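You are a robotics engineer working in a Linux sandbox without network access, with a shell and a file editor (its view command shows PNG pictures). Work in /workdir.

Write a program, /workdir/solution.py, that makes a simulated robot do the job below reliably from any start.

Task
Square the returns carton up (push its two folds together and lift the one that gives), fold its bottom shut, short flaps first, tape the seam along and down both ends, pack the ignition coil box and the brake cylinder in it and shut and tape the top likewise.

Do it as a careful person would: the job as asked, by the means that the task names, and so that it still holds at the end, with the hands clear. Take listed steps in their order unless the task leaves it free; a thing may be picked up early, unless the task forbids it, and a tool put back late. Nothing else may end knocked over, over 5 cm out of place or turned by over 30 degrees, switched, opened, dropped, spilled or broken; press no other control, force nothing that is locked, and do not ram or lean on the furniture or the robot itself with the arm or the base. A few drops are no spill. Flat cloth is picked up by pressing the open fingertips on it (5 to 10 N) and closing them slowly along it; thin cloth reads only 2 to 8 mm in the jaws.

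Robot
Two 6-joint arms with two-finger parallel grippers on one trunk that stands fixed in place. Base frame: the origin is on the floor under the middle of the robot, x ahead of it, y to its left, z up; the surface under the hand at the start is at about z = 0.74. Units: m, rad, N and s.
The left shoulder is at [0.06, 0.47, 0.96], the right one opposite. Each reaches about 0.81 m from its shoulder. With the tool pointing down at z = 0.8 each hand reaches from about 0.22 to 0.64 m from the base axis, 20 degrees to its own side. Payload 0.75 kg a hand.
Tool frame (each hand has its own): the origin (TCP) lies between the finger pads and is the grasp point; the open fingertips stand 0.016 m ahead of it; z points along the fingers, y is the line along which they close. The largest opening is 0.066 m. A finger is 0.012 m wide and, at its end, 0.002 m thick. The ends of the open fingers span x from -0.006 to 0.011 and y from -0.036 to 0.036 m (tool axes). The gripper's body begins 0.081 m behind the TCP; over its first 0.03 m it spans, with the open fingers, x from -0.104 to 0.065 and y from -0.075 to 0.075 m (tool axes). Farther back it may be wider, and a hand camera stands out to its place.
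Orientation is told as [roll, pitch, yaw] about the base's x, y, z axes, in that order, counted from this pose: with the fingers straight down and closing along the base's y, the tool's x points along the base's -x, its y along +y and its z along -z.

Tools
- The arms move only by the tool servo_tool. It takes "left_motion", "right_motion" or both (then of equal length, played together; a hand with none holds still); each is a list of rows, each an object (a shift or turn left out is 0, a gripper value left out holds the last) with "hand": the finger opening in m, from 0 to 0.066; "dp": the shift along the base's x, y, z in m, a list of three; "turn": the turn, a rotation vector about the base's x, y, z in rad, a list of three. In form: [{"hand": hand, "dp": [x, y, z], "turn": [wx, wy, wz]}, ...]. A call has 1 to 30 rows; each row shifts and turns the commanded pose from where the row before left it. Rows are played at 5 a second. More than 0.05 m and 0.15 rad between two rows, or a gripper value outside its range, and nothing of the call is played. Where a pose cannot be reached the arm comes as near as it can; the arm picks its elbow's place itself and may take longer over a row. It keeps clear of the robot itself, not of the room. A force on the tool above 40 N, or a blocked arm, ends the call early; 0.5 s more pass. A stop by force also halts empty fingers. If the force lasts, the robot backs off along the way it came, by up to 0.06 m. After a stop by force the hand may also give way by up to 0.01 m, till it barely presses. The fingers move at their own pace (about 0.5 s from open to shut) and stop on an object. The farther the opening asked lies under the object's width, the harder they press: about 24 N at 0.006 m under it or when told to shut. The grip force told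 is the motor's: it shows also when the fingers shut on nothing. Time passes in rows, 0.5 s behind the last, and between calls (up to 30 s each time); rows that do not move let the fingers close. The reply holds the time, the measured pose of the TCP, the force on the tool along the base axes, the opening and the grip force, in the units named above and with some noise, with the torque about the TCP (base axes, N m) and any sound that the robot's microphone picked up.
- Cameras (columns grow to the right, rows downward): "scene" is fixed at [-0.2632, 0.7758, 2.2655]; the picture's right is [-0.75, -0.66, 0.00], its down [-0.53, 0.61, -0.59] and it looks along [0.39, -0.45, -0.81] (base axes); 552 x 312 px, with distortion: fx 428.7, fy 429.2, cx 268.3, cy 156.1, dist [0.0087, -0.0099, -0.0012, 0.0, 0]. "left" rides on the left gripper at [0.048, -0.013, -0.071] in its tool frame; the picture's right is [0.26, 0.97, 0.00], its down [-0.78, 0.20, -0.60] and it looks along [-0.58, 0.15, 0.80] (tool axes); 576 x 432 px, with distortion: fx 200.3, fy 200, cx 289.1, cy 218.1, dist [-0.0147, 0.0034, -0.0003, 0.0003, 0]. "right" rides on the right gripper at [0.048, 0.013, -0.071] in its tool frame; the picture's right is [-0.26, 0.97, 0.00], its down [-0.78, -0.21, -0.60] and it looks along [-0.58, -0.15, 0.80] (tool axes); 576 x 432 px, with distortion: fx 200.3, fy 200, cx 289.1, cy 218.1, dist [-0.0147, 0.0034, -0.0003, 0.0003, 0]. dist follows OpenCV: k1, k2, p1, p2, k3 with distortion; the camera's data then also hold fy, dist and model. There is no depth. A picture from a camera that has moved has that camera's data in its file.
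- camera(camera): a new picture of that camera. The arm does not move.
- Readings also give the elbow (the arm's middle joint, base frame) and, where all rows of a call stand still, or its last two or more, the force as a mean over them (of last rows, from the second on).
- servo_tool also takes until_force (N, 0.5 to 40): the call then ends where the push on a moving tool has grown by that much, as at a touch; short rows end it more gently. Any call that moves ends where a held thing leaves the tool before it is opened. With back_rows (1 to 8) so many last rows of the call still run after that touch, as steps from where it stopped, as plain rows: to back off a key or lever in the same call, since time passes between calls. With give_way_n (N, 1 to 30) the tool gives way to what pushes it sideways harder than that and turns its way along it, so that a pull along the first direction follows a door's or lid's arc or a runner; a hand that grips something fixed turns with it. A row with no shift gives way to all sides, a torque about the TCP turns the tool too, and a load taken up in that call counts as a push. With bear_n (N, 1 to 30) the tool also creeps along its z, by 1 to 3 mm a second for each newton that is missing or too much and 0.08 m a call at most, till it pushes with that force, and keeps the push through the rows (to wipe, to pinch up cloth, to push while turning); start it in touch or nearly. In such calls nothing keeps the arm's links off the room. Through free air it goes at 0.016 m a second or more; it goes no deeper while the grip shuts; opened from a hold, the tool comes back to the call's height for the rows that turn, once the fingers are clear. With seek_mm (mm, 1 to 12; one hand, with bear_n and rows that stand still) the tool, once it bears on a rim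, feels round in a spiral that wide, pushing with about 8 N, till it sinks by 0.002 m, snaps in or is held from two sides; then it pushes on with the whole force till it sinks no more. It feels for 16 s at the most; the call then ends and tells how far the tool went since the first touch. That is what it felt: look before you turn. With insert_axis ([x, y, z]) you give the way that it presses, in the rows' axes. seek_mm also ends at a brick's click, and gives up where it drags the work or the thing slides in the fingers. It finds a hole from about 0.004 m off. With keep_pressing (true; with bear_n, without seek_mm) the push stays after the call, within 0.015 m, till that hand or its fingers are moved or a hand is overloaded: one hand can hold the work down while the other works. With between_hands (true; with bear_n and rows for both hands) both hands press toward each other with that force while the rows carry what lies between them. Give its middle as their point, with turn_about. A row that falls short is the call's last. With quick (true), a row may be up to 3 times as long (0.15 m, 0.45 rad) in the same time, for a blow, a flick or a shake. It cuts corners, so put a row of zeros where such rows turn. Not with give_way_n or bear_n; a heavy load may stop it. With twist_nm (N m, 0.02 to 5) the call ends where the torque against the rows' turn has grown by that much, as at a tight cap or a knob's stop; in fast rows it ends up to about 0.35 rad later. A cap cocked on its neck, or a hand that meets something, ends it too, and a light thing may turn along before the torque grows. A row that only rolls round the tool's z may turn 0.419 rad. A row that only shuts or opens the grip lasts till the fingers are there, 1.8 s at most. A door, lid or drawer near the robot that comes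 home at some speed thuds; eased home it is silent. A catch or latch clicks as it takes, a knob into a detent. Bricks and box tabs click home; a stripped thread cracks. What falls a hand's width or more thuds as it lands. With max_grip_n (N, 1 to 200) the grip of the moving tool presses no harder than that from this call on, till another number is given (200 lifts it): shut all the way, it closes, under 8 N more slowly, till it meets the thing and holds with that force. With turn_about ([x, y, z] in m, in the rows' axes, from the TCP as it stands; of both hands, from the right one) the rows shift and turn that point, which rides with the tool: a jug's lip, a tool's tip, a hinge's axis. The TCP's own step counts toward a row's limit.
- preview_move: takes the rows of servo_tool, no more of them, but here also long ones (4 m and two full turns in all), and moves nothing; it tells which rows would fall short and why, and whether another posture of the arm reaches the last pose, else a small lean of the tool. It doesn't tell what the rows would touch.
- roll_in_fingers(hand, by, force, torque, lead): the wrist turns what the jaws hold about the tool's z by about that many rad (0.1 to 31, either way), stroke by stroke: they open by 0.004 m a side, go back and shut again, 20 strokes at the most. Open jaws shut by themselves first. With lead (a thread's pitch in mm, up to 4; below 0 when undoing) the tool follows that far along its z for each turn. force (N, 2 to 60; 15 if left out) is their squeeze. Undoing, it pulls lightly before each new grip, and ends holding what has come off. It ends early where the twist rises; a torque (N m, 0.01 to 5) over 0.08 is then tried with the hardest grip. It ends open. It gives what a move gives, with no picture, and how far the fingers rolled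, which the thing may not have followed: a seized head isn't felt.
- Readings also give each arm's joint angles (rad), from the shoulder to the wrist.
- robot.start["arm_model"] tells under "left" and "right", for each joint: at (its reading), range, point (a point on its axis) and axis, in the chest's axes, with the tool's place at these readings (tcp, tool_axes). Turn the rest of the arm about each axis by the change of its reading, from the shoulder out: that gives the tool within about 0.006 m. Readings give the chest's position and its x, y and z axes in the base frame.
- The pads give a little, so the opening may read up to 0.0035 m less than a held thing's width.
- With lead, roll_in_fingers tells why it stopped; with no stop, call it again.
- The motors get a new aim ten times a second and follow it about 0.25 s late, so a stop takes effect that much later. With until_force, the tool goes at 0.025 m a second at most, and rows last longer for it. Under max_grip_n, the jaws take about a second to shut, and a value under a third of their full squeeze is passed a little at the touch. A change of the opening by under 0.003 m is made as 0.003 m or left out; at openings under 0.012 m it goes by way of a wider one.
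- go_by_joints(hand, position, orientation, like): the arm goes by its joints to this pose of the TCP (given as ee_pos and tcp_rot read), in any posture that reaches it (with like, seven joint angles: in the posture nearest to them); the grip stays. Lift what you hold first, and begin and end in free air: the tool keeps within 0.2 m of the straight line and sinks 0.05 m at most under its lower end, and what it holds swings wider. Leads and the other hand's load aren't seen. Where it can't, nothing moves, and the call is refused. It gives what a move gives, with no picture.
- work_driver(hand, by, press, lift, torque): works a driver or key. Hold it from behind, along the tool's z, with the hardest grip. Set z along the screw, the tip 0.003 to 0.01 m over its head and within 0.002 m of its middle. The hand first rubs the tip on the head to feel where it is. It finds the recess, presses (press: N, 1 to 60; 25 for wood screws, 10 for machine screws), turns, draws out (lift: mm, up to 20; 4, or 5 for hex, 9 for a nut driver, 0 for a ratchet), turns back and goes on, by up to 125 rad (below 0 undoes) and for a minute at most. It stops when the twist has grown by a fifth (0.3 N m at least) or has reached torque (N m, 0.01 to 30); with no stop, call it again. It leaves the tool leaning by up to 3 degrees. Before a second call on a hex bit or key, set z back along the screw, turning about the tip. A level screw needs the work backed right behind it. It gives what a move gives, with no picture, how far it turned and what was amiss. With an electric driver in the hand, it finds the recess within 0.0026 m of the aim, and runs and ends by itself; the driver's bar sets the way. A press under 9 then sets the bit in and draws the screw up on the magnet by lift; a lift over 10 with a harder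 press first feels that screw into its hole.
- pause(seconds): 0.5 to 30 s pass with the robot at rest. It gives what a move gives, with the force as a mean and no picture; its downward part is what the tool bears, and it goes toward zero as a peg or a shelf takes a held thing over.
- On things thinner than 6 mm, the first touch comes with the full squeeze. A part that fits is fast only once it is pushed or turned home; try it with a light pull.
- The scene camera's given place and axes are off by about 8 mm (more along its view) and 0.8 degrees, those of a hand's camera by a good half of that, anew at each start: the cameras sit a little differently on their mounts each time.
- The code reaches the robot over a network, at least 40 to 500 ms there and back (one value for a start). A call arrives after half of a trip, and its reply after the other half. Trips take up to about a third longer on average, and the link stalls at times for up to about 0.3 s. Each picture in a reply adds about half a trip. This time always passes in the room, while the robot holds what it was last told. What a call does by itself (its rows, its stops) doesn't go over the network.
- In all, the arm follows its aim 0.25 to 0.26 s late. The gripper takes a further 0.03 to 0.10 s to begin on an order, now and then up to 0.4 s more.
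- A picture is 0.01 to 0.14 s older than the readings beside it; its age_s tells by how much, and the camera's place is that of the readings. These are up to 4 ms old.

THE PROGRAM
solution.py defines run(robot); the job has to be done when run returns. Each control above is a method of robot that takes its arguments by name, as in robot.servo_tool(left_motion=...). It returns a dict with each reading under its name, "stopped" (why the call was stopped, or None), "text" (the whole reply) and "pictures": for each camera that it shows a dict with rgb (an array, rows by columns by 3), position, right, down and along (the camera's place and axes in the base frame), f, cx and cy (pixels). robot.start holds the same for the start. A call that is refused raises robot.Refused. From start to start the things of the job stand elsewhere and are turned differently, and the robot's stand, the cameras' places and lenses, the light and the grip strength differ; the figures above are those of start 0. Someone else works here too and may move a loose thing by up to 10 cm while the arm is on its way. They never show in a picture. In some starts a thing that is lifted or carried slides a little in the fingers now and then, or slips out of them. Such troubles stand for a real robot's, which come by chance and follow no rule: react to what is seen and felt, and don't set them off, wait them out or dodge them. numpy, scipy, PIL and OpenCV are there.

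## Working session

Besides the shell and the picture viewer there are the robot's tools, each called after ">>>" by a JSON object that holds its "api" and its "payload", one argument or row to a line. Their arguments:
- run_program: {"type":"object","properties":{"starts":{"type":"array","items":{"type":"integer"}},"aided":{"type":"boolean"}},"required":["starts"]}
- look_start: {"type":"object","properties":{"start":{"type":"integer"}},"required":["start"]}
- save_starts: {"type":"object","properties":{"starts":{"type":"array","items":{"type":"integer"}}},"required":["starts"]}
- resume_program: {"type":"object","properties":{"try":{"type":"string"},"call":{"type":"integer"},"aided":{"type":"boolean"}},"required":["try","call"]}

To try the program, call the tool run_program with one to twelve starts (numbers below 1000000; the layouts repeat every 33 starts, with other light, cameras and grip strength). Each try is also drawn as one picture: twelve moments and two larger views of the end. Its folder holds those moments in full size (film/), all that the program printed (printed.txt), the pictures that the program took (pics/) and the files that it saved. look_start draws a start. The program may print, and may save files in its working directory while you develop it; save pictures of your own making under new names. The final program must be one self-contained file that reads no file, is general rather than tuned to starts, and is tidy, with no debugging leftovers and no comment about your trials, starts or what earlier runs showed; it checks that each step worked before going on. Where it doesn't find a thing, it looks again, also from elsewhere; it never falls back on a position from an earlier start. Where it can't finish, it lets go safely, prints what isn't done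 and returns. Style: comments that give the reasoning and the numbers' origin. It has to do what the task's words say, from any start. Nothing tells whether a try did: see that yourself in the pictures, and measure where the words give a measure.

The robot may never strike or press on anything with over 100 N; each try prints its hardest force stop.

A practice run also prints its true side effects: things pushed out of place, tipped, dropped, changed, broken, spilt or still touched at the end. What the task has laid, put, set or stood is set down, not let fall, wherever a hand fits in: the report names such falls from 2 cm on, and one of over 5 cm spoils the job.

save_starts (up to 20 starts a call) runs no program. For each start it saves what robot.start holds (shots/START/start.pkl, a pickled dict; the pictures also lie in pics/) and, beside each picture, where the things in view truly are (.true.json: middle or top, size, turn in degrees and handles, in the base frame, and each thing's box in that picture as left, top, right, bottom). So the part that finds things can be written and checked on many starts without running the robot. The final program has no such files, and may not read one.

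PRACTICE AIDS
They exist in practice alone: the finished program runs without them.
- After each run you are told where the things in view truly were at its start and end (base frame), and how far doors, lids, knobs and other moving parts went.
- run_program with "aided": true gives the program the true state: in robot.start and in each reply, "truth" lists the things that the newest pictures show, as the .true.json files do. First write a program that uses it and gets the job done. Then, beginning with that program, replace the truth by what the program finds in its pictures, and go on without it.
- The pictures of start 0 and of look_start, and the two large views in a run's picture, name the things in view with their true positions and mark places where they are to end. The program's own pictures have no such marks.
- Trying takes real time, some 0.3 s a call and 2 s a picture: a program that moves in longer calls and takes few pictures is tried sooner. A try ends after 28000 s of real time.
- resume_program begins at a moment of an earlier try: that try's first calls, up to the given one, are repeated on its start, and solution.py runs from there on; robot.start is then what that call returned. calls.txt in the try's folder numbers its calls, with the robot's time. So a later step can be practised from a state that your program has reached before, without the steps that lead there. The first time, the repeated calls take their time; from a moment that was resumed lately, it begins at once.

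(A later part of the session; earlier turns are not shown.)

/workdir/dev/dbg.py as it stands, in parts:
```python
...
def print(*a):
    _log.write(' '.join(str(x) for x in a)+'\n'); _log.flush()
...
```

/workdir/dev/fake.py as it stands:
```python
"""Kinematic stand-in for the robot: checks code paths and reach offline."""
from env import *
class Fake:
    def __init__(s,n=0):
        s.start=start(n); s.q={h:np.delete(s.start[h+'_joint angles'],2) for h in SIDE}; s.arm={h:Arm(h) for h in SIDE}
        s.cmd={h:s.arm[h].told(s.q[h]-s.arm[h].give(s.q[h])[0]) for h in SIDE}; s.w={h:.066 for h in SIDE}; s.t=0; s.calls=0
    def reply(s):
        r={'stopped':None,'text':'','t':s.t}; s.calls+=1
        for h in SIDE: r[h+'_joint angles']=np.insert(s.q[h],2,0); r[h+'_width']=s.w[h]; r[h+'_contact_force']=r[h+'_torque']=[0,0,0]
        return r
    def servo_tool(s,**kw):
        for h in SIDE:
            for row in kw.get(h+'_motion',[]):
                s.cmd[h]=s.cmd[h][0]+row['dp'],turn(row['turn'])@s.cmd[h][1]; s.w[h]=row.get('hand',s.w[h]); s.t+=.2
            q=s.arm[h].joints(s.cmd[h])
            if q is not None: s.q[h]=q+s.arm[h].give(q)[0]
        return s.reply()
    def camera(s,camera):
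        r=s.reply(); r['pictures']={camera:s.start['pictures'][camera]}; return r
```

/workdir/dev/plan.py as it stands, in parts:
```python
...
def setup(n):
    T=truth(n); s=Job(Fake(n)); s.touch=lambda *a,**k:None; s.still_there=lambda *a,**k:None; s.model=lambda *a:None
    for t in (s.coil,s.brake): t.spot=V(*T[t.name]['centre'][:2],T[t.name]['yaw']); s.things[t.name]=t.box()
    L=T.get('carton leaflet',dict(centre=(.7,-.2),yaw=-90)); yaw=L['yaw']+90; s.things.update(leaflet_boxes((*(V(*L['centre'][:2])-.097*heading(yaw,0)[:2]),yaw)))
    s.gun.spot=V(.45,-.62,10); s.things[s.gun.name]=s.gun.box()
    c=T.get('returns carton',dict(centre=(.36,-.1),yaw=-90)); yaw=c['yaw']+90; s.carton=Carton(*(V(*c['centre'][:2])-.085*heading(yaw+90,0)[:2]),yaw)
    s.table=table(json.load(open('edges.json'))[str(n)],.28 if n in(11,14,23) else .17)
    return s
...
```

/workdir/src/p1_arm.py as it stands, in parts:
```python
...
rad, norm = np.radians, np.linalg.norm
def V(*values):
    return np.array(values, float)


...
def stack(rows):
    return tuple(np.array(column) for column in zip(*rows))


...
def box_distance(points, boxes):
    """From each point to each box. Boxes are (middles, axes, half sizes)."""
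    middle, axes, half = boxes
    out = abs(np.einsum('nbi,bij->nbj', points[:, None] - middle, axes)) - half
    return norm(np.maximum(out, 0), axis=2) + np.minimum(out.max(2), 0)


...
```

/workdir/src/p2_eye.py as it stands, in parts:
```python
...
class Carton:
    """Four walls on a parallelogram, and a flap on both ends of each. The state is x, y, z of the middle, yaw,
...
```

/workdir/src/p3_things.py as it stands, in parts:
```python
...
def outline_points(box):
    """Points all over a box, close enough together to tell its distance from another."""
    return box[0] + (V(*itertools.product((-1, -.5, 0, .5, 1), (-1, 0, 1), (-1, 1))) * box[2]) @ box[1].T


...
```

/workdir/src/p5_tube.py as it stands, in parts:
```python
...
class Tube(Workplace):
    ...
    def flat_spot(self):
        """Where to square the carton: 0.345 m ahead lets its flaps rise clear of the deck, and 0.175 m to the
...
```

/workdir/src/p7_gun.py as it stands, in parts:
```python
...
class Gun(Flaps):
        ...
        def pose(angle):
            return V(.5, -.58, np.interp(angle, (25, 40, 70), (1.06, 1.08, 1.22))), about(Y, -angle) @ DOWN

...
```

```bash
cd /workdir; cat src/p6_flaps.py; cat src/p3_things.py
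```

```text
# ---------------------------------------------------------------------------------------------- the flaps

END, EDGE = (LONG + BOARD) / 2, (SHORT + BOARD) / 2  # from the middle to the hinges of the short and long flaps


class Flaps(Tube):

    def top(self):
        """A frame in the middle of the standing carton's upper end, level with the long flaps' hinges."""
        p, R = self.carton.pose()
        return p + Z * HINGE[0], R

    def fold_pair(self, poses, normal, start, angles, wait):
        """Folds two flaps at once, so that the pushes cancel. poses(angle, radius) are the hands' on the flaps, and
        they push along normal(hand, angle). A hand that stays behind would slide to the hinge and lose its lever,
        so it then pushes harder. A crease keeps 0.6 of its angle once it has been held for some seconds."""
        for h, pose in poses(start, .08).items():
            self.travel(h, backed(pose, .06), 0)
        self.to(poses(start), .012, free=True)
        force = dict.fromkeys(SIDE, 6.)
        for angle in angles:
            self.to(poses(angle), .006, push={h: force[h] * normal(h, angle) for h in SIDE})
            behind = {h: -self.lag(h) @ normal(h, angle) for h in SIDE}
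            LOG('   fold', angle, np.round([*force.values()], 1), np.round([*behind.values()], 3))
            if max(behind.values()) > .016:  # a free flap leaves it 9 mm behind at most
                raise Trouble('a flap jams')
            force = {h: np.clip(force[h] + 400 * behind[h], 3, 15) for h in SIDE}
        self.hold(SIDE, 5 * wait)
        self.through({h: [poses(a)[h] for a in np.linspace(angles[-1], .4 * angles[-1], 4)] for h in SIDE}, .008, free=True)
        self.to({h: backed(self.aim[h], .1) for h in SIDE}, .02, free=True)

    def fold_short_flaps(self):
        """Folded to 154 degrees, which upright fingers just allow, they stay flat by themselves. The grippers'
        bodies, 0.1 m behind the tips, pass between the long flaps with only 10 mm to spare, so a hand whose tip
        has slid sideways leans back toward the middle."""
        top = self.top()

        def poses(angle, radius=.05):
            point = V(0, END, HINGE[1] - HINGE[0]) + radius * heading(-90, 90 - angle) + .005 * heading(90, angle)
            lean = np.interp(angle, (60, 130), (25, 0))
            slid = {h: np.clip(self.lag(h) @ top[1][:, 0], -.012, .012) for h in SIDE}
            return {h: tip_at(top, point * V(1, side, 1), frame(heading(-90 * side, lean - 90) + X * slid[h] / .1, -Y * side))
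                    for h, side in SIDE.items()}

        self.fold_pair(poses, lambda h, angle: -top[1] @ heading(90 * SIDE[h], angle), -18,
                       (15, 45, 75, 105, 130, 145, 156), 8)
        self.carton = self.carton.but(short=92)

    def fold_long_flaps(self, sense=1):
        """Inward, or with sense -1 outward, which makes room for the gripper. The left hand takes the near flap and
        the right hand the far one, each leaning to its own side."""
        top, now = self.top(), self.carton.state[[9 + FAR, 9 + NEAR]]
        if sense > 0:
            start, angles = now.min() - 16, [a for a in (-15, -2, 10, 18, 26, 34, 42, 52, 64, 77, 90) if a > now.min()]
        else:
            start, angles = now.max() + 14, (-8, -20, -32, -45)

        def poses(angle, radius=.068):
            point = V(-EDGE, -.015, 0) + radius * heading(0, 90 - angle) + .005 * sense * heading(180, angle)
            return {h: tip_at(top, point * V(side, side, 1), frame(heading(-90 * side, -48 if sense > 0 else -57), Z))
                    for h, side in SIDE.items()}

        self.fold_pair(poses, lambda h, angle: -sense * top[1] @ heading(90 + 90 * SIDE[h], angle), start, angles, 12)
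        self.carton = self.carton.but(long=.6 * angles[-1])

    def on_seam(self, height):
        return tip_at(self.top(), V(0, .045, height), frame(heading(-90, -46), Z))

    def on_near_flap(self, height):
        return tip_at(self.top(), V(-.064, .05, height), frame(-heading(137, 49), -Z))

    def hold_flaps(self):
        """The left hand's open fingers come down on both long flaps and press them flat."""
        self.travel(LEFT, self.on_seam(.08), OPEN)
        self.to({LEFT: self.on_seam(.055)}, .01, free=True)
        self.to({LEFT: self.on_seam(.006)}, .005, push={LEFT: -14 * Z})
        self.carton = self.carton.but(long=90)

    def anchor(self):
        """The left hand presses on the near flap, out of the gun's way, so that the carton does not slide."""
        self.travel(LEFT, self.on_near_flap(.04), 0)
        self.to({LEFT: self.on_near_flap(.011)}, .008, free=True)
        self.to({LEFT: self.on_near_flap(.005)}, .001, push={LEFT: -20 * Z})


# ---------------------------------------------------------------------------------------------- the other things

CELL = .005


def green(view):
    return np.minimum((-.16 - view.red) / .08, (view.yellow + .05) / .1)


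def red(view):
    return np.minimum((view.red - .4) / .15, (.55 - view.yellow) / .15)


def orange(view):
    """Tape is glossy, so bright and pale pixels do not speak against it."""
    glare = (view.light > np.median(view.light[view.light > 3.5]) + .1) & (view.red > -.12)
    return np.maximum(np.minimum(view.red / .2, (view.yellow - .55) / .2), glare - 1.)


def blue(view):
    return (-.15 - view.yellow) / .15


def grey(view):
    return np.minimum(-np.maximum(green(view), blue(view)), (.4 - view.red - view.yellow) / .1)


def rounded(low, high, radius):
    """Points round a box with rounded edges."""
    ball = [unit(V(*d)) for d in itertools.product((-1, 0, 1), repeat=3) if any(d)]
    return (corners(block(V(*low) + radius, V(*high) - radius))[:, None] + radius * np.array(ball)).reshape(-1, 3)


def cylinder(start, end, radius):
    R = frame(V(*end) - start, V(.1, .2, .3))
    return np.array([V(*p) + radius * R @ heading(a, 0) for p in (start, end) for a in range(0, 360, 15)])


def placed(pose, solids):
    return [(pose[0] + points @ pose[1].T, colour) for points, colour in solids]


def on_table(x, y, yaw, height=0.):
    return V(x, y, TABLE + height), about(Z, yaw)


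class Thing:
    """Lies at its spot (x, y, yaw), perhaps upside down. Its solids are told in its own frame, which is that high
    above the table."""

    def __init__(self, name, height, solids):
        self.name, self.height, self.solids, self.spot, self.roll = name, height, solids, None, 0
        self.colours = list(dict.fromkeys(colour for _, colour in solids if colour))
        points = np.vstack([points for points, _ in solids])
        self.bounds = block(points.min(0), points.max(0))

    def pose(self, spot=None):
        return chain(on_table(*(self.spot if spot is None else spot), self.height), (0 * Z, about(X, self.roll)))

    def box(self, spot=None):
        return *chain(self.pose(spot), self.bounds[:2]), self.bounds[2]

    def plan(self, yaw):
        """Its coloured parts from above, in the cells of the table's map."""
        shape = np.zeros((81, 81), np.float32)
        for points, colour in placed(self.pose((0, 0, yaw)), self.solids):
            if colour:
                cv2.fillConvexPoly(shape, cv2.convexHull(np.int32(points[:, 1::-1] / CELL + 40.5)), 1)
        return shape

    def locate(self, views, near, span, table, others=(), rolls=(0,)):
        """Finds it within span of that spot: roughly in a plan of where the views agree on its colours, then in
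        the four views that show it largest. Gives how well its colours show there, from -1 to 1."""
        def solids(spot):
            return placed(self.pose(spot), self.solids)

        match, level = Match(views, self.colours, 1, others), table.points + Z * (self.height + self.bounds[0][2])
        votes = np.array([view.at(np.max(gains, 0), level) for view, gains in zip(views, match.gains)])
        plan = np.where(table.top, votes.sum(0) / (abs(votes).sum(0) + 1), -.3)
        outside, found = (abs(table.points[..., :2] - near[:2]) > span[:2]).any(-1), []
        for self.roll in rolls:
            yaws = near[2] + np.arange(-span[2], span[2] + 1, 10)
            scores = np.array([cv2.filter2D(plan, -1, self.plan(yaw)) - 1e6 * outside for yaw in yaws])
            k, i, j = np.unravel_index(scores.argmax(), scores.shape)
            spot = V(*table.points[i, j, :2], yaws[k])
            sizes = [abs(Match([view], self.colours, 4, others).covered(solids(spot))).sum() for view in views]
            match = Match([views[i] for i in np.argsort(sizes)[-4:]], self.colours, 1, others)
            spot, _ = match.best(solids, spot, V(.008, .008, 10), V(.008, .008, 10))
            gains = [match.covered([(points, c if c is colour else None) for points, c in solids(spot)])
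                     for colour in self.colours]
            found.append((sum(g.sum() for g in gains), min(g.sum() / (abs(g).sum() + 200) for g in gains), self.roll, spot))
        _, quality, self.roll, self.spot = max(found)
        return quality


# The shapes are measured in pictures. The tape gun's frame: x along the handle to the front, y toward the roll, z
# along the roll's axis, away from the side plate on which the gun lies.
ROLL, ROLLER = V(.131, .027, 0), V(.234, -.033, 0)
GUN = [(rounded((-.06, -.011, -.018), (.06, .011, .018), .007), red),
       (cylinder(ROLL - .024 * Z, ROLL + .026 * Z, .053), orange),
       (cylinder(ROLL + .026 * Z, ROLL + .027 * Z, .036), red),
       (cylinder(ROLLER - .026 * Z, ROLLER + .026 * Z, .012), None),
       (corners(block((.054, -.014, -.029), (.1, .04, -.026))), None),
       (V(*[(*corner, z) for corner in ((.1, -.014), (.1, .04), (.14, .04), (.24, -.02), (.24, -.04))
            for z in (-.029, -.026)]), None)]
COIL_BOX = [(corners(block((-.055, -.025, 0), (.055, .025, .055))), blue),
            (corners(block((-.04, -.013, .055), (.04, .013, .056))), None)]  # its white label
BRAKE_CYLINDER = [(np.vstack([cylinder((-x, 0, .019), (x, 0, .019), r) for x, r in ((.029, .0165), (.038, .011))]), grey),
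                  (cylinder((-.046, 0, .019), (.046, 0, .019), .005), grey),
                  (corners(block((-.02, -.019, 0), (.02, .019, .005))), grey),
                  (cylinder((0, 0, .035), (0, 0, .046), .005), None)]  # barrel, pins, foot and brass nipple


class TableMap:
    """In each cell: 1 where bare table was seen, -1 where only other things were, 0 where nothing was. The top is
    the convex hull of the table, less 15 mm for its side faces, which are green too."""

    def __init__(self, views):
        self.points = V(.1, -1.05, TABLE) + CELL * np.stack([*np.indices((180, 330)), np.zeros((180, 330))], -1)
        votes = np.array([view.at(view.gains(green, 1, DECK), self.points) for view in views])
        yes, no = (votes > .5).sum(0), (votes < -.5).sum(0)
        self.cells, square = np.where(yes >= 2, 1, -1 * (no >= 2)), np.ones((7, 7))
        sure = cv2.morphologyEx(np.uint8((yes >= 2) & (yes > no)), cv2.MORPH_OPEN, square)
        self.top = cv2.erode(cv2.fillConvexPoly(0 * sure, cv2.convexHull(cv2.findNonZero(sure)), 1), square) > 0

    def index(self, points):
        cell = np.clip(np.round((points - self.points[0, 0])[..., :2] / CELL), 0, V(*self.top.shape) - 1)
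        return tuple(np.moveaxis(cell.astype(int), -1, 0))

    def near_edge(self):
        return self.points[(self.top[:, 130:230].mean(1) > .5).argmax(), 0, 0]

    def leaflet(self):
        """Its foot is a line 0.42 m long with table before it and beside it. It leans back by 35 degrees."""
        around = np.mgrid[-.025:.05:.01, -.245:.25:.01, :1].reshape(3, -1).T
        signs = np.where((around[:, 0] > 0) & (abs(around[:, 1]) < .21), -1, 1)
        spot = V(.62, -.15, 0)
        for span, step in ((V(.2, .25, 30), V(.01, .025, 5)), (V(.012, .025, 5), V(.003, .005, 1))):
            xs, ys, yaws = (np.arange(*ends) for ends in zip(spot - span, spot + span + 1e-6, step))
            places = V(*itertools.product(xs, ys, [0]))
            scores = [self.cells[self.index(places[:, None] + around @ about(Z, yaw).T)] @ signs - 200 * places[:, 0]
                      for yaw in yaws]
            i, j = np.unravel_index(np.argmax(scores), np.shape(scores))
            spot = V(*places[j, :2], yaws[i])
        LOG('  leaflet foot', spot, np.max(scores) + 200 * spot[0])
        return spot


def outline_points(box):
    """Points all over a box, close enough together to tell its distance from another."""
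    return box[0] + (V(*itertools.product((-1, -.5, 0, .5, 1), (-1, 0, 1), (-1, 1))) * box[2]) @ box[1].T


def leaflet_boxes(foot, half_width=.21):
    """The leaning sheet, and the plate that it stands on, with 15 mm to spare all round."""
    return {'leaflet': (*chain(on_table(*foot), (V(.097, 0, .131), about(Y, 35))), V(.004, half_width, .162)),
            'plate': (*chain(on_table(*foot), (.1 * X, np.eye(3))), V(.11, half_width + .015, .003))}
```

```bash
cd /workdir; sed -n 351,385p runs/096_start13/loud.txt | cut -c1-220; echo ----; grep -n "tape_seam>roll\|heard\|TROUBLE" runs/096_start14/loud.txt | cut -c1-200 | sed -n 1,40p
```

```text
- lay_strip #344 t801
#345 gun_aside>travel R(450,-548,1152) e0,2,2 F1,-1,-1 w22 p35.7 s-1.2 tip 1,-2,7 w21.6 roller 77,-398,-15 th91
#346 look>travel L(227,-77,1133) e1,1,1 F0,-2,-3 w0 l(299,-78,876) W90.5 b:l95,r95,f90,b90 t:l0,b2
#348 look>travel L(384,6,1073) e2,2,-2 F0,-1,2 w0 l(299,-78,876) W90.5 b:l95,r95,f90,b90 t:l0,f-1,b2
  see_carton 0.78 144 [42, 104, 104]
   model  c(318,-200,873) y9.0 W90.4 [ 0  0  0  0 90 91 89 92] | true l(299,-78,876) W90.5 b:l95,r95,f90,b90 t:l0,b2
#350 park>travel L(348,419,1091) e-2,-1,1 F4,-1,0 w0 b:r95,f90,b90 t:
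- ready_gun #350 t819
#351 see_grasp>travel R(331,-319,1286) e-1,0,-1 F2,1,-5 w22 p36.0 s-0.6 tip -2,-3,6 w21.6 roller -1,-75,116 th73
#353 look>travel L(363,-81,1193) e1,-3,-3 F-7,8,-4 w0 c(316,-198,876) y8.3 W90.5 b:l95,r95,f90,b90 t:l0,b2
  see_grasp [ 36.5 -13.7  -4.4   0.4] 0.74
   gun   p35.7 s-0.3 tip -2,-3,6 w21.6 roller 1,-74,120 th73
#355 anchor>travel L(235,-153,976) e-3,1,0 F0,-1,2 w0 c(316,-198,876) y8.3 W90.5 b:l95,r95,f90,b90 t:l0,b2
#356 tape_seam>anchor L(237,-155,949) e-2,0,2 F0,-5,6 w0 c(318,-199,876) y8.2 W90.5 b:l95,r95,f90,b90 t:l0,b2
#357 tape_seam>anchor L(237,-157,949) e-2,-2,8 F-3,-4,31 w0 c(318,-200,876) y8.3 W90.5 b:l95,r95,f90,b90 t:l0,b2
#358 tape_seam>fly R(279,2,1130) e-3,-1,0 F-2,-13,-10 w22 p35.7 s-0.1 tip -1,-3,7 w21.6 roller -3,165,-39 th92
      heard: rip
#359 tape_seam>roll R(287,-11,1127) e3,0,-1 F4,17,2 w22 p35.8 s0.4 tip 0,-4,8 w21.6 roller 1,136,-38 th96
#360 tape_seam>roll R(281,-12,1127) e-3,0,-1 F-3,-9,-11 w22 p35.1 s5.9 tip -2,-4,7 w22.5 roller -3,136,-40 th96
#361 tape_seam>roll R(281,-12,1127) e-4,1,-1 F-3,-4,-10 w23 p34.8 s6.4 tip -1,-4,8 w22.8 roller -2,137,-40 th96
#362 tape_seam>roll R(281,-11,1127) e-3,1,-1 F-2,0,-7 w23 p35.0 s6.7 tip -1,-4,8 w22.8 roller -3,137,-40 th96
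#363 tape_seam>roll R(280,-11,1127) e-5,2,-1 F-4,-6,-12 w23 p35.2 s6.6 tip -3,-4,7 w23.0 roller -4,135,-40 th96
!! TROUBLE lay_strip the tape does not stick
#364 retreat>retreat L(234,-156,950) e-3,0,1 F0,-6,-2 w0 c(291,-240,876) y-15.2 W89 b:l95,r94,f90,b90 t:l0,b1
#365 retreat>retreat R(298,-23,1128) e3,-1,-1 F2,9,1 w22 p35.0 s4.5 tip -2,-4,7 w22.3 roller 12,93,-30 th103
  NOTE #366 ['left hand out of reach, approached as far as the arm can: row 9 (row 9: the arm would meet the other arm; short by 0.014 m and 0.0 rad)', 'the left forearm leant on something, up to 7 N']
#366 retreat>retreat L(222,-147,1049) e0,0,0 F-1,15,-6 w0 c(290,-245,876) y-14.9 W89 b:l95,r94,f90,b90 t:l0,b1
#366 retreat>retreat L(222,-147,1049) e0,0,0 F-1,15,-6 w0 c(290,-245,876) y-14.9 W89 b:l95,r94,f90,b90 t:l0,b1
  NOTE #367 ['left hand out of reach, approached as far as the arm can: row 1 (row 1: the arm would meet the other arm; short by 0.022 m and 0.0 rad)']
#367 retreat>retreat L(222,-147,1049) e0,0,0 F-2,14,-5 w0 c(290,-245,876) y-14.9 W89 b:l95,r94,f90,b90 t:l0,b1
#367 retreat>retreat R(298,-23,1129) e3,-1,0 F1,4,-2 w22 p35.0 s4.2 tip -3,-4,7 w22.3 roller 13,93,-31 th103
#367 retreat>retreat R(298,-23,1129) e3,-1,0 F1,4,-2 w22 p35.0 s4.2 tip -3,-4,7 w22.3 roller 13,93,-31 th103
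- lay_strip #367 t853
!! TROUBLE lay_strip no clear way for the right hand to [ 0.45 -0.55  1.15]
#368 retreat>retreat L(222,-147,1049) e0,0,0 F-2,12,-4 w0 c(290,-245,876) y-14.9 W89 b:l95,r94,f90,b90 t:l0,b1
----
378:      heard: rip
380:      heard: rip
389:      heard: snap
405:      heard: rip
406:#396 tape_seam>roll R(332,-4,1121) e0,-1,-3 F3,12,-1 w22 p40.7 s1.2 tip 3,-2,1 w21.7 roller -3,138,-42 th95
407:#397 tape_seam>roll R(330,-4,1121) e-3,1,-3 F-4,-5,-8 w23 p40.6 s6.5 tip 2,-2,1 w22.7 roller -4,139,-43 th95
408:#398 tape_seam>roll R(329,-3,1121) e-4,2,-3 F-3,-4,-8 w23 p41.1 s6.4 tip 1,-3,1 w22.7 roller -6,138,-43 th95
409:#399 tape_seam>roll R(328,-3,1122) e-4,2,-3 F-4,-5,-8 w23 p40.6 s7.3 tip 1,-3,2 w23.1 roller -5,141,-44 th95
410:#400 tape_seam>roll R(328,-5,1122) e-4,0,-2 F-4,-6,-10 w24 p41.9 s8.2 tip 1,-3,1 w23.8 roller -10,139,-44 th95
411:!! TROUBLE lay_strip the tape does not stick
422:!! TROUBLE lay_strip no clear way for the right hand to [ 0.45 -0.55  1.15]
434:!! TROUBLE lay_strip no clear way for the right hand to [ 0.45 -0.55  1.15]
445:!! TROUBLE lay_strip no clear way for the right hand to [ 0.45 -0.55  1.15]
```

```bash
cd /workdir; for s in 2 3 23 30 19; do echo == $s; grep -n -A12 "tape_seam>fly" runs/096_start$s/loud.txt | grep "tape_seam>roll\|heard" | cut -c1-150 | head -9; done
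```

```text
== 2
346-#340 tape_seam>roll R(283,-12,1118) e1,1,-2 F2,14,-1 w22 p38.9 s1.2 tip 6,4,-14 w21.8 roller 7,135,-43 th95
347-      heard: rip
348-#341 tape_seam>roll R(278,-13,1119) e-4,3,-1 F-2,-6,-9 w23 p38.6 s5.9 tip 4,3,-14 w22.9 roller 3,135,-43 th95
349-      heard: rip
350-#342 tape_seam>roll R(278,-17,1138) e-5,2,0 F0,15,-4 w23 p39.4 s6.7 tip 5,4,-15 w22.7 roller 2,137,-24 th93
351-      heard: rip
352-#343 tape_seam>roll R(280,-25,1157) e-4,3,0 F0,13,-4 w23 p38.8 s5.9 tip 4,3,-14 w22.9 roller 5,134,-7 th92
353-#344 tape_seam>roll R(290,-46,1162) e4,-2,-1 F3,13,1 w22 p39.3 s3.9 tip 4,4,-15 w22.2 roller 11,134,-6 th87
354-#345 tape_seam>roll R(292,-58,1181) e5,-2,-1 F4,12,3 w22 p38.6 s1.1 tip 4,4,-14 w21.8 roller 14,124,13 th86
== 3
345-#337 tape_seam>roll R(301,-4,1120) e0,1,-2 F4,18,2 w22 p34.5 s0.7 tip 6,0,3 w21.8 roller -8,135,-40 th96
346-      heard: rip
347-#338 tape_seam>roll R(298,-5,1122) e-3,1,0 F-4,-9,-11 w23 p33.7 s5.9 tip 5,-1,4 w23.2 roller -9,135,-40 th96
348-#339 tape_seam>roll R(299,-9,1143) e-4,1,1 F-5,-9,-12 w23 p33.5 s6.1 tip 5,-2,5 w23.2 roller -9,136,-20 th94
349-      heard: rip
350-#340 tape_seam>roll R(299,-16,1160) e-5,2,0 F0,8,-7 w23 p34.2 s6.2 tip 5,-1,4 w23.2 roller -10,137,-5 th92
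351-#341 tape_seam>roll R(311,-37,1165) e3,-2,-1 F4,15,3 w22 p33.9 s3.3 tip 5,-1,3 w22.4 roller -1,135,-3 th87
352-#342 tape_seam>roll R(315,-49,1182) e5,-1,-3 F1,4,-6 w22 p33.7 s0.3 tip 4,0,3 w21.8 roller 1,124,13 th87
353-#343 tape_seam>roll R(321,-80,1191) e4,-3,-2 F4,11,3 w22 p34.0 s0.8 tip 3,0,3 w21.8 roller -1,114,21 th82
== 23
345-#338 tape_seam>roll R(286,-3,1126) e1,1,1 F2,14,0 w22 p42.6 s1.1 tip 2,-5,0 w21.8 roller 7,142,-40 th95
346-#339 tape_seam>roll R(282,-4,1122) e-3,2,-3 F-3,-8,-9 w23 p42.8 s6.1 tip 1,-4,0 w22.9 roller 3,140,-44 th95
347-      heard: rip
348-#340 tape_seam>roll R(281,-4,1123) e-4,2,-2 F-3,-4,-8 w23 p42.5 s6.5 tip 1,-5,0 w23.1 roller 3,140,-43 th95
349-      heard: rip
350-#341 tape_seam>roll R(281,-8,1142) e-5,3,-2 F0,9,-8 w23 p42.2 s6.9 tip 0,-4,0 w23.1 roller 3,141,-25 th94
351-      heard: rip
352-#342 tape_seam>roll R(284,-17,1163) e-4,2,1 F0,17,1 w23 p42.5 s7.1 tip 0,-4,0 w23.1 roller 4,142,-6 th92
353-#343 tape_seam>roll R(295,-36,1167) e4,-1,0 F2,14,2 w22 p43.7 s3.7 tip -1,-4,0 w22.1 roller 7,143,-6 th87
== 30
367-#363 tape_seam>roll R(273,-5,1122) e2,0,-1 F3,17,1 w22 p36.9 s1.6 tip 8,7,3 w21.8 roller -5,132,-38 th94
368-      heard: rip
369-#364 tape_seam>roll R(269,-6,1123) e-2,0,0 F-2,-8,-11 w23 p36.1 s6.7 tip 6,6,2 w23.0 roller -5,133,-40 th94
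370-#365 tape_seam>roll R(270,-10,1142) e-1,0,1 F-3,-8,-12 w23 p36.1 s6.3 tip 5,6,3 w23.0 roller -5,131,-21 th93
371-      heard: rip
372-#366 tape_seam>roll R(272,-17,1161) e-2,1,1 F-1,7,-8 w23 p35.8 s6.9 tip 8,7,2 w23.0 roller -3,132,-2 th91
373-#367 tape_seam>roll R(282,-38,1167) e4,-3,2 F2,14,3 w22 p35.3 s3.6 tip 7,6,4 w22.2 roller 4,131,0 th87
374-#368 tape_seam>roll R(286,-50,1186) e5,-4,2 F2,9,1 w22 p35.3 s1.6 tip 6,7,3 w21.8 roller 7,120,18 th86
375-#369 tape_seam>roll R(295,-81,1194) e7,-3,1 F3,11,2 w22 p35.0 s0.8 tip 6,6,4 w21.7 roller 7,105,25 th82
== 19
368-#362 tape_seam>roll R(269,-5,1124) e1,0,-1 F2,16,0 w22 p38.9 s0.3 tip 3,1,7 w21.6 roller -9,133,-39 th96
369-      heard: rip
370-#363 tape_seam>roll R(265,-6,1125) e-3,1,0 F-2,-7,-9 w22 p38.6 s5.1 tip 2,1,7 w22.3 roller -12,133,-40 th96
371-      heard: rip
372-#364 tape_seam>roll R(268,-9,1144) e-1,2,0 F0,5,-8 w22 p38.6 s5.1 tip 2,1,7 w22.3 roller -10,132,-21 th95
373-      heard: rip
374-#365 tape_seam>roll R(270,-17,1163) e0,2,0 F-1,8,-6 w22 p38.3 s5.6 tip 2,1,6 w22.3 roller -6,133,-4 th93
375-#366 tape_seam>roll R(279,-36,1168) e5,0,0 F3,13,2 w22 p38.0 s2.7 tip 2,1,7 w22.0 roller -1,133,-2 th88
376-#367 tape_seam>roll R(282,-49,1186) e5,-2,-1 F3,12,3 w22 p38.8 s1.6 tip 1,0,7 w21.6 roller -4,128,14 th86
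```

```bash
cd /workdir; cat dev/plan.py; sed -n 1,30p src/p2_eye.py; grep -n "class Carton" -A62 src/p2_eye.py
```

```text
"""offline check of the part planner on the 33 layouts"""
from fake import *
import builtins
def LOG(*a): pass
def table(left,near=.17):
    t=TableMap.__new__(TableMap); t.points=V(.1,-1.05,TABLE)+.005*np.stack([*np.indices((180,330)),np.zeros((180,330))],-1); t.top=(t.points[...,1]<left-.015)&(t.points[...,0]>near); return t
def setup(n):
    T=truth(n); s=Job(Fake(n)); s.touch=lambda *a,**k:None; s.still_there=lambda *a,**k:None; s.model=lambda *a:None
    for t in (s.coil,s.brake): t.spot=V(*T[t.name]['centre'][:2],T[t.name]['yaw']); s.things[t.name]=t.box()
    L=T.get('carton leaflet',dict(centre=(.7,-.2),yaw=-90)); yaw=L['yaw']+90; s.things.update(leaflet_boxes((*(V(*L['centre'][:2])-.097*heading(yaw,0)[:2]),yaw)))
    s.gun.spot=V(.45,-.62,10); s.things[s.gun.name]=s.gun.box()
    c=T.get('returns carton',dict(centre=(.36,-.1),yaw=-90)); yaw=c['yaw']+90; s.carton=Carton(*(V(*c['centre'][:2])-.085*heading(yaw+90,0)[:2]),yaw)
    s.table=table(json.load(open('edges.json'))[str(n)],.28 if n in(11,14,23) else .17)
    return s
if __name__=='__main__':
  for n in (list(map(int,sys.argv[1:])) or range(33)):
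    try: s=setup(n)
    except KeyError as e: print(n,'no truth',e); continue
    t0=time.time(); o='%2d flat %s'%(n,s.flat_spot()); s.see_thing=lambda *a,**k:None
    def mv(part,grasp,pick,place,spot):
        global o; o+=' %s->(%.2f %.2f %d) z%s'%(part.name[0],*spot,np.round(grasp[1][:2,2],1)); part.spot=spot; s.things[part.name]=part.box()
    def sw(part):
        global o; o+=' SWING'+part.name[0]; Parts.swing_round(s,part); d=part.spot[:2]-V(.06,.47); a=np.degrees(math.atan2(d[1],d[0])); rel=(part.spot[2]-a+90)%180-90; part.spot=V(*(part.spot[:2]+.015*unit(d)),a+np.sign(rel)*max(15,abs(rel)-50)); s.things[part.name]=part.box()
    s.move_part=mv; s.swing_round=sw; s.park(*SIDE)
    try:
        for p in (s.coil,s.brake):
            for i in range(3):
                if s.clear_table(p): break
        s.carton=Carton(*s.middle_spot(),True,90,90,0).but(long=-27); s.see_carton=lambda *a:s.carton; s.see_packed=lambda p:s.in_carton(p.spot); o+=' ||'
        for p,y in ((s.brake,-.043),(s.coil,.014)):
            for i in range(4):
                if s.pack(p,y,.05): break
    except Trouble as e: o+=' TROUBLE %s'%e
    print(o,'%.0fs'%(time.time()-t0))


# ---------------------------------------------------------------------------------------------- pictures

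TABLE = .74
TABLE_TOP = block((-1, -2, 0), (2, 2, TABLE))
PLATFORM = block((-.4, -.56, .78), (.185, .56, .85))  # the robot's own deck overhangs the table
DECK = [PLATFORM, *(block((0, y - .06, .85), (.12, y + .06, 1)) for y in (.47, -.47))]  # with the arms' feet


def colour_cast(hues):
    """How far the table's hue, the commonest one near green, lies from that in neutral light."""
    neutral = found = V(-.3, .18)
    for radius in (.2, .15, .12, .12):
        near = hues[norm(hues - found, axis=1) < radius]
        found = np.median(near, 0) if len(near) else found
    return found - neutral


class View:
    """A picture with its lens. Its pose is the camera's place and its axes right, down, along."""

    def __init__(self, picture, cast=None):
        self.rgb = picture['rgb']
        self.size = V(*self.rgb.shape[1::-1])
        self.pose = V(*picture['position']), np.column_stack([picture[k] for k in ('right', 'down', 'along')])
        self.focus, self.centre = V(picture['f'], picture.get('fy', picture['f'])), V(picture['cx'], picture['cy'])
        self.distortion = V(*picture.get('dist', [0] * 5))
        self.hidden = []  # boxes that stand in the way
        # Ratios of the colours do not change with the brightness. Without the camera's cast, log(red / green) and
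215:class Carton:
216-    """Four walls on a parallelogram, and a flap on both ends of each. The state is x, y, z of the middle, yaw,
217-    the angle at the folds (90 when square) and the angles of the flaps at the lower or near end and at the upper
218-    or far end (0 in line with the wall, 90 shut), in m and degrees."""
219-
220-    def __init__(self, x, y, yaw, standing=False, fold=2., lower=0, upper=0):
221-        self.standing = standing
222-        self.state = V(x, y, TABLE + HINGE[0] + FLAP * math.cos(rad(np.max(lower))), yaw, fold, *[0] * 8)
223-        self.state[5:9], self.state[9:] = lower, upper
224-        if np.min(lower) > 80:
225-            self.state[2] = TABLE + HINGE[0] + BOARD / 2
226-
227-    def pose(self, state=None):
228-        """The middle, and axes that are the base's turned by the yaw."""
229-        x, y, z, yaw, fold = (self.state if state is None else state)[:5]
230-        return V(x, y, z if self.standing else TABLE + BOARD + SHORT / 2 * math.sin(rad(fold))), about(Z, yaw)
231-
232-    def boards(self, state=None):
233-        state = self.state if state is None else state
234-        fold, flaps = rad(state[4]), rad(state[5:]).reshape(2, 4)
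235-        rise = SHORT / 2 * V(0, -math.cos(fold), math.sin(fold))
236-        corners, out = [Y * LONG / 2 - rise, -Y * LONG / 2 - rise, -Y * LONG / 2 + rise, Y * LONG / 2 + rise], []
237-        for i in range(4):
238-            a, b = corners[i], corners[(i + 1) % 4]
239-            half, along = norm(b - a) / 2, unit(b - a)
240-            normal = V(0, -along[2], along[1])
241-            middle = (a + b + normal * BOARD) / 2
242-            out.append((middle, (X, along, normal), (HALF, half, BOARD / 2)))
243-            for end, angle in zip((-X, X), flaps[:, i]):
244-                u, n = end * math.cos(angle) - normal * math.sin(angle), end * math.sin(angle) + normal * math.cos(angle)
245-                out.append((middle + end * HINGE[i % 2] + u * FLAP / 2, (u, along, n),
246-                            (FLAP / 2, half - (.001, .003)[i % 2], BOARD / 2)))
247-        (middle, axes, half), (p, R) = stack(out), self.pose(state)
248-        R = R @ about(Y, -90) if self.standing else R
249-        return p + middle @ R.T, R @ axes.transpose(0, 2, 1), half
250-
251-    def but(self, fold=None, short=None, long=None):
252-        """A copy with another angle at the folds or at the upper short or long flaps."""
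253-        other = copy.deepcopy(self)
254-        for places, angle in (([4], fold), ([9 + R_END, 9 + L_END], short), ([9 + FAR, 9 + NEAR], long)):
255-            if angle is not None:
256-                other.state[places] = angle
257-        return other
258-
259-    def search(self, match, span):
260-        """Moves the model, within span (m, m, degrees), to where it covers most cardboard and least else."""
261-        boards, p = [corners(box) for box in zip(*self.boards())], self.pose()[0]
262-
263-        def solids(d):
264-            return [(p + V(d[0], d[1], 0) + (points - p) @ about(Z, d[2]).T, cardboard) for points in boards]
265-
266-        shift, score = match.best(solids, np.zeros(3), V(.05, .05, 20), V(*span))
267-        self.state[[0, 1, 3]] += shift
268-        return score
269-
270-    def fit(self, views):
271-        """Fits the state to the views' edges; each camera may be off by 1.5 mm and 0.003 rad. Gives how many
272-        points of the outline were found and how many were not."""
273-        def scene(x):
274-            errors = x[13:].reshape(-1, 6)
275-            return self.boards(x[:13]), [(v.pose[0] + e[:3], turn(e[3:]) @ v.pose[1]) for v, e in zip(views, errors)]
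276-
277-        spread = V(.01, .01, .002, 3, 4, *[2] * 4, *[6 if self.standing else 2] * 4, *([.0015] * 3 + [.003] * 3) * len(views))
```

```bash
cd /workdir; grep -n "leaflet foot" runs/09[2-6]*/log.txt | cut -c1-120; grep -n "open_flat" runs/096_start16/loud.txt | cut -c1-230 | sed -n 1,22p
```

```text
runs/092_start0/log.txt:3:  leaflet foot [ 0.59  -0.145  0.   ] 400.0
runs/092_start1/log.txt:3:  leaflet foot [ 0.59  -0.175 -7.   ] 386.0
runs/092_start2/log.txt:3:  leaflet foot [ 0.554 -0.27  14.   ] 396.0
runs/092_start3/log.txt:3:  leaflet foot [ 0.637 -0.275  1.   ] 400.0
runs/092_start4/log.txt:3:  leaflet foot [ 0.63  -0.195  2.   ] 400.0
runs/092_start5/log.txt:3:  leaflet foot [ 0.603 -0.25   0.   ] 400.0
runs/092_start6/log.txt:3:  leaflet foot [  0.536  -0.18  -11.   ] 390.0
runs/092_start7/log.txt:3:  leaflet foot [ 0.64 -0.1  -2.  ] 400.0
runs/093_start1/log.txt:3:  leaflet foot [ 0.59  -0.175 -8.   ] 386.0
runs/093_start2/log.txt:3:  leaflet foot [ 0.554 -0.265 14.   ] 396.0
runs/093_start3/log.txt:3:  leaflet foot [ 0.637 -0.275  1.   ] 400.0
runs/093_start4/log.txt:3:  leaflet foot [ 0.63  -0.195  2.   ] 400.0
runs/093_start5/log.txt:3:  leaflet foot [ 0.603 -0.25   0.   ] 400.0
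runs/093_start7/log.txt:3:  leaflet foot [ 0.643 -0.095 -2.   ] 400.0
runs/094_start1/log.txt:3:  leaflet foot [ 0.59  -0.175 -7.   ] 388.0
runs/094_start2/log.txt:3:  leaflet foot [ 0.554 -0.265 14.   ] 392.0
runs/094_start3/log.txt:3:  leaflet foot [ 0.637 -0.275  1.   ] 400.0
runs/094_start4/log.txt:3:  leaflet foot [ 0.63  -0.195  2.   ] 400.0
runs/094_start5/log.txt:3:  leaflet foot [ 0.603 -0.25   0.   ] 400.0
runs/094_start7/log.txt:3:  leaflet foot [ 0.64  -0.095 -2.   ] 400.0
runs/095_start27/log.txt:2:  leaflet foot [ 0.533 -0.105  5.   ] 396.0
runs/095_start3/log.txt:2:  leaflet foot [ 0.637 -0.275  1.   ] 400.0
runs/095_start5/log.txt:2:  leaflet foot [ 0.603 -0.25   0.   ] 400.0
runs/096_start13/log.txt:3:  leaflet foot [ 0.513 -0.125 18.   ] 376.0
runs/096_start14/log.txt:3:  leaflet foot [  0.717  -0.215 -17.   ] 374.0
runs/096_start16/log.txt:3:  leaflet foot [ 0.47 -0.28 -7.  ] 380.0
runs/096_start16/log.txt:10:  leaflet foot [ 0.47  -0.275 -8.   ] 380.0
runs/096_start19/log.txt:3:  leaflet foot [ 0.546 -0.195  1.   ] 398.0
runs/096_start2/log.txt:3:  leaflet foot [ 0.557 -0.265 14.   ] 396.0
runs/096_start23/log.txt:3:  leaflet foot [ 0.65 -0.21 -2.  ] 399.0
runs/096_start3/log.txt:3:  leaflet foot [ 0.637 -0.275  1.   ] 400.0
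runs/096_start30/log.txt:3:  leaflet foot [ 0.543 -0.29   0.   ] 400.0
176:#226 open_flat>fingertips_down L(370,106,760) e1,0,2 F-3,4,3 w0 R(290,-339,759) e0,0,1 F-3,-1,4 w0 l(351,7,749) W2 b:l0,f0,b0 t:l0,f0,b0
182:#232 square_up>open_flat L(370,106,756) e2,3,-1 F-4,6,7 w0 R(291,-335,760) e0,0,0 F3,0,-7 w0 l(351,7,749) W2 b:l0,f0,b0 t:l0,f0,b0
183:#233 square_up>open_flat L(366,95,758) e-1,-4,2 F-4,4,4 w0 R(292,-330,760) e1,1,0 F-1,-3,-4 w0 l(351,4,749) W2 b:l0,f0,b0 t:l0,f0,b0
184:#234 square_up>open_flat L(367,94,758) e-1,-4,2 F-3,9,3 w0 R(293,-330,760) e1,1,1 F-4,-4,0 w0 l(352,4,749) W2 b:l0,f0,b0 t:l0,f0,b0
185:#235 square_up>open_flat L(370,93,759) e2,-5,4 F-2,16,3 w0 R(293,-329,763) e1,2,0 F2,-13,-1 w0 l(354,4,751) W3.2 b:l0,f0,b0 t:l0,f0,b0
186:#236 square_up>open_flat L(370,93,760) e3,-5,4 F-2,16,4 w0 R(294,-328,790) e2,0,1 F3,-12,-10 w0 l(355,5,761) W7.6 b:l-1,f2,b4 t:l0,f0,b0
187:#237 square_up>open_flat L(357,79,761) e-11,-19,6 F-3,1,2 w0 R(292,-309,831) e-2,7,5 F-1,0,-4 w0 l(343,-14,749) W2 b:l-1,f1,b0 t:l0,f0,b0
188:#238 square_up>open_flat L(364,86,761) e-3,-12,6 F-1,0,3 w0 R(299,-291,864) e0,2,1 F-1,-1,-5 w0 l(343,-14,749) W2 b:l-1,f1,b0 t:l0,f0,b0
189:#239 square_up>open_flat L(365,88,759) e-2,-11,4 F0,-2,0 w0 R(305,-260,893) e1,1,0 F0,0,-4 w0 l(343,-14,749) W2 b:l-1,f1,b0 t:l0,f0,b0
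190:#240 square_up>open_flat L(367,90,759) e0,-9,3 F1,-1,0 w0 R(311,-220,913) e0,1,0 F-4,-3,0 w0 l(343,-14,749) W2 b:l-1,f1,b0 t:l0,f0,b0
191:#241 square_up>open_flat L(367,90,758) e-1,-8,3 F0,-1,1 w0 R(319,-178,924) e1,1,1 F-5,-3,0 w0 l(343,-14,749) W2 b:l-1,f1,b0 t:l0,f0,b0
192:#242 square_up>open_flat R(320,-178,924) e2,1,0 F-3,-4,1 w0 l(343,-14,749) W2 b:l-1,f1,b0 t:l0,f0,b0
193:#243 square_up>open_flat R(296,-312,828) e1,0,-1 F2,0,3 w0 l(343,-14,749) W2 b:l-1,f1,b0 t:l0,f0,b0
194:#244 square_up>open_flat L(373,136,765) e-1,-2,0 F5,-5,-6 w0 R(290,-351,840) e2,1,0 F5,1,-5 w0 l(343,-14,749) W2 b:l-1,f1,b0 t:l0,f0,b0
195:#245 square_up>open_flat L(377,136,844) e3,-2,-1 F0,0,-4 w0 R(289,-352,919) e0,-1,-1 F0,1,-4 w0 l(343,-14,749) W2 b:l-1,f1,b0 t:l0,f0,b0
225:#273 open_flat>fingertips_down L(377,103,760) e2,-2,2 F-5,4,3 w0 R(287,-338,757) e1,1,-1 F-4,-1,4 w0 l(355,5,749) W2 b:l-1,f1,b0 t:l0,f0,b0
230:#278 square_up>open_flat L(377,103,755) e2,2,-1 F-3,7,10 w0 R(288,-335,757) e0,1,-1 F5,0,-7 w0 l(355,5,749) W2 b:l-1,f1,b0 t:l0,f0,b0
231:#279 open_flat>settle R(287,-335,759) e0,1,0 F4,1,-7 w0 l(355,5,749) W2 b:l-1,f1,b0 t:l0,f0,b0
232:#280 square_up>open_flat L(371,93,755) e-4,-4,0 F-3,6,2 w0 R(291,-331,759) e3,0,0 F-2,-2,-2 w0 l(354,3,749) W2 b:l-1,f1,b0 t:l0,f0,b0
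233:#281 square_up>open_flat L(373,92,756) e-1,-4,1 F-4,8,2 w0 R(292,-331,759) e4,0,0 F0,-6,1 w0 l(355,3,749) W2 b:l-1,f1,b0 t:l0,f0,b0
234:#282 square_up>open_flat L(375,92,757) e0,-4,1 F1,13,0 w0 R(289,-330,763) e1,1,1 F1,-13,-7 w0 l(354,3,750) W2.8 b:l-1,f1,b0 t:l0,f0,b0
235:#283 square_up>open_flat L(375,92,757) e0,-4,1 F0,14,3 w0 R(291,-328,789) e2,0,0 F4,-12,-10 w0 l(355,4,760) W7.5 b:l-1,f2,b4 t:l0,f0,b0
```

```bash
cd /workdir/dev; cat ed.py; cat > t_flat.py <<'E'
from plan import *
for n in range(33):
    try: s=setup(n)
    except KeyError as e: print(n,'no truth'); continue
    t0=time.time(); spot=s.flat_spot(); t=time.time()-t0
    flat=Carton(*spot); g=box_distance(outline_points((*flat.pose(),V(.136,.205,.004))),stack([s.things['leaflet']])).min()
    p,R=flat.pose(); cs=[(p+R@V(-.136,y,0))[0] for y in (-.205,.3)]
    if norm(spot-V(.345,-.175,0))>.001: print(n,np.round(spot,3),'leaflet gap %.3f'%g,'corners',np.round(cs,3),'%.1fs'%t)
E
python3 t_flat.py
```

```text
def sub(f,a,b,n=1):
    f='/workdir/'+f; s=open(f).read(); assert s.count(a)==n,(f,a,s.count(a)); open(f,'w').write(s.replace(a,b))
def span(f,a,b,new):
    f='/workdir/'+f; s=open(f).read(); assert s.count(a)==1,(f,a,s.count(a)); i=s.index(a); j=s.index(b,i) if b else len(s); open(f,'w').write(s[:i]+new+s[j:])
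P={i:'src/'+n for i,n in enumerate(['p1_arm.py','p2_eye.py','p3_things.py','p4_place.py','p5_tube.py','p6_flaps.py','p7_gun.py','p8_parts.py','p9_job.py'],1)}
6 [ 0.345 -0.175 -5.   ] leaflet gap 0.026 corners [0.192 0.236] 0.1s
13 [ 0.33  -0.115  5.   ] leaflet gap 0.025 corners [0.212 0.168] 0.1s
16 [  0.33   -0.095 -10.   ] leaflet gap 0.025 corners [0.16  0.248] 0.1s
```

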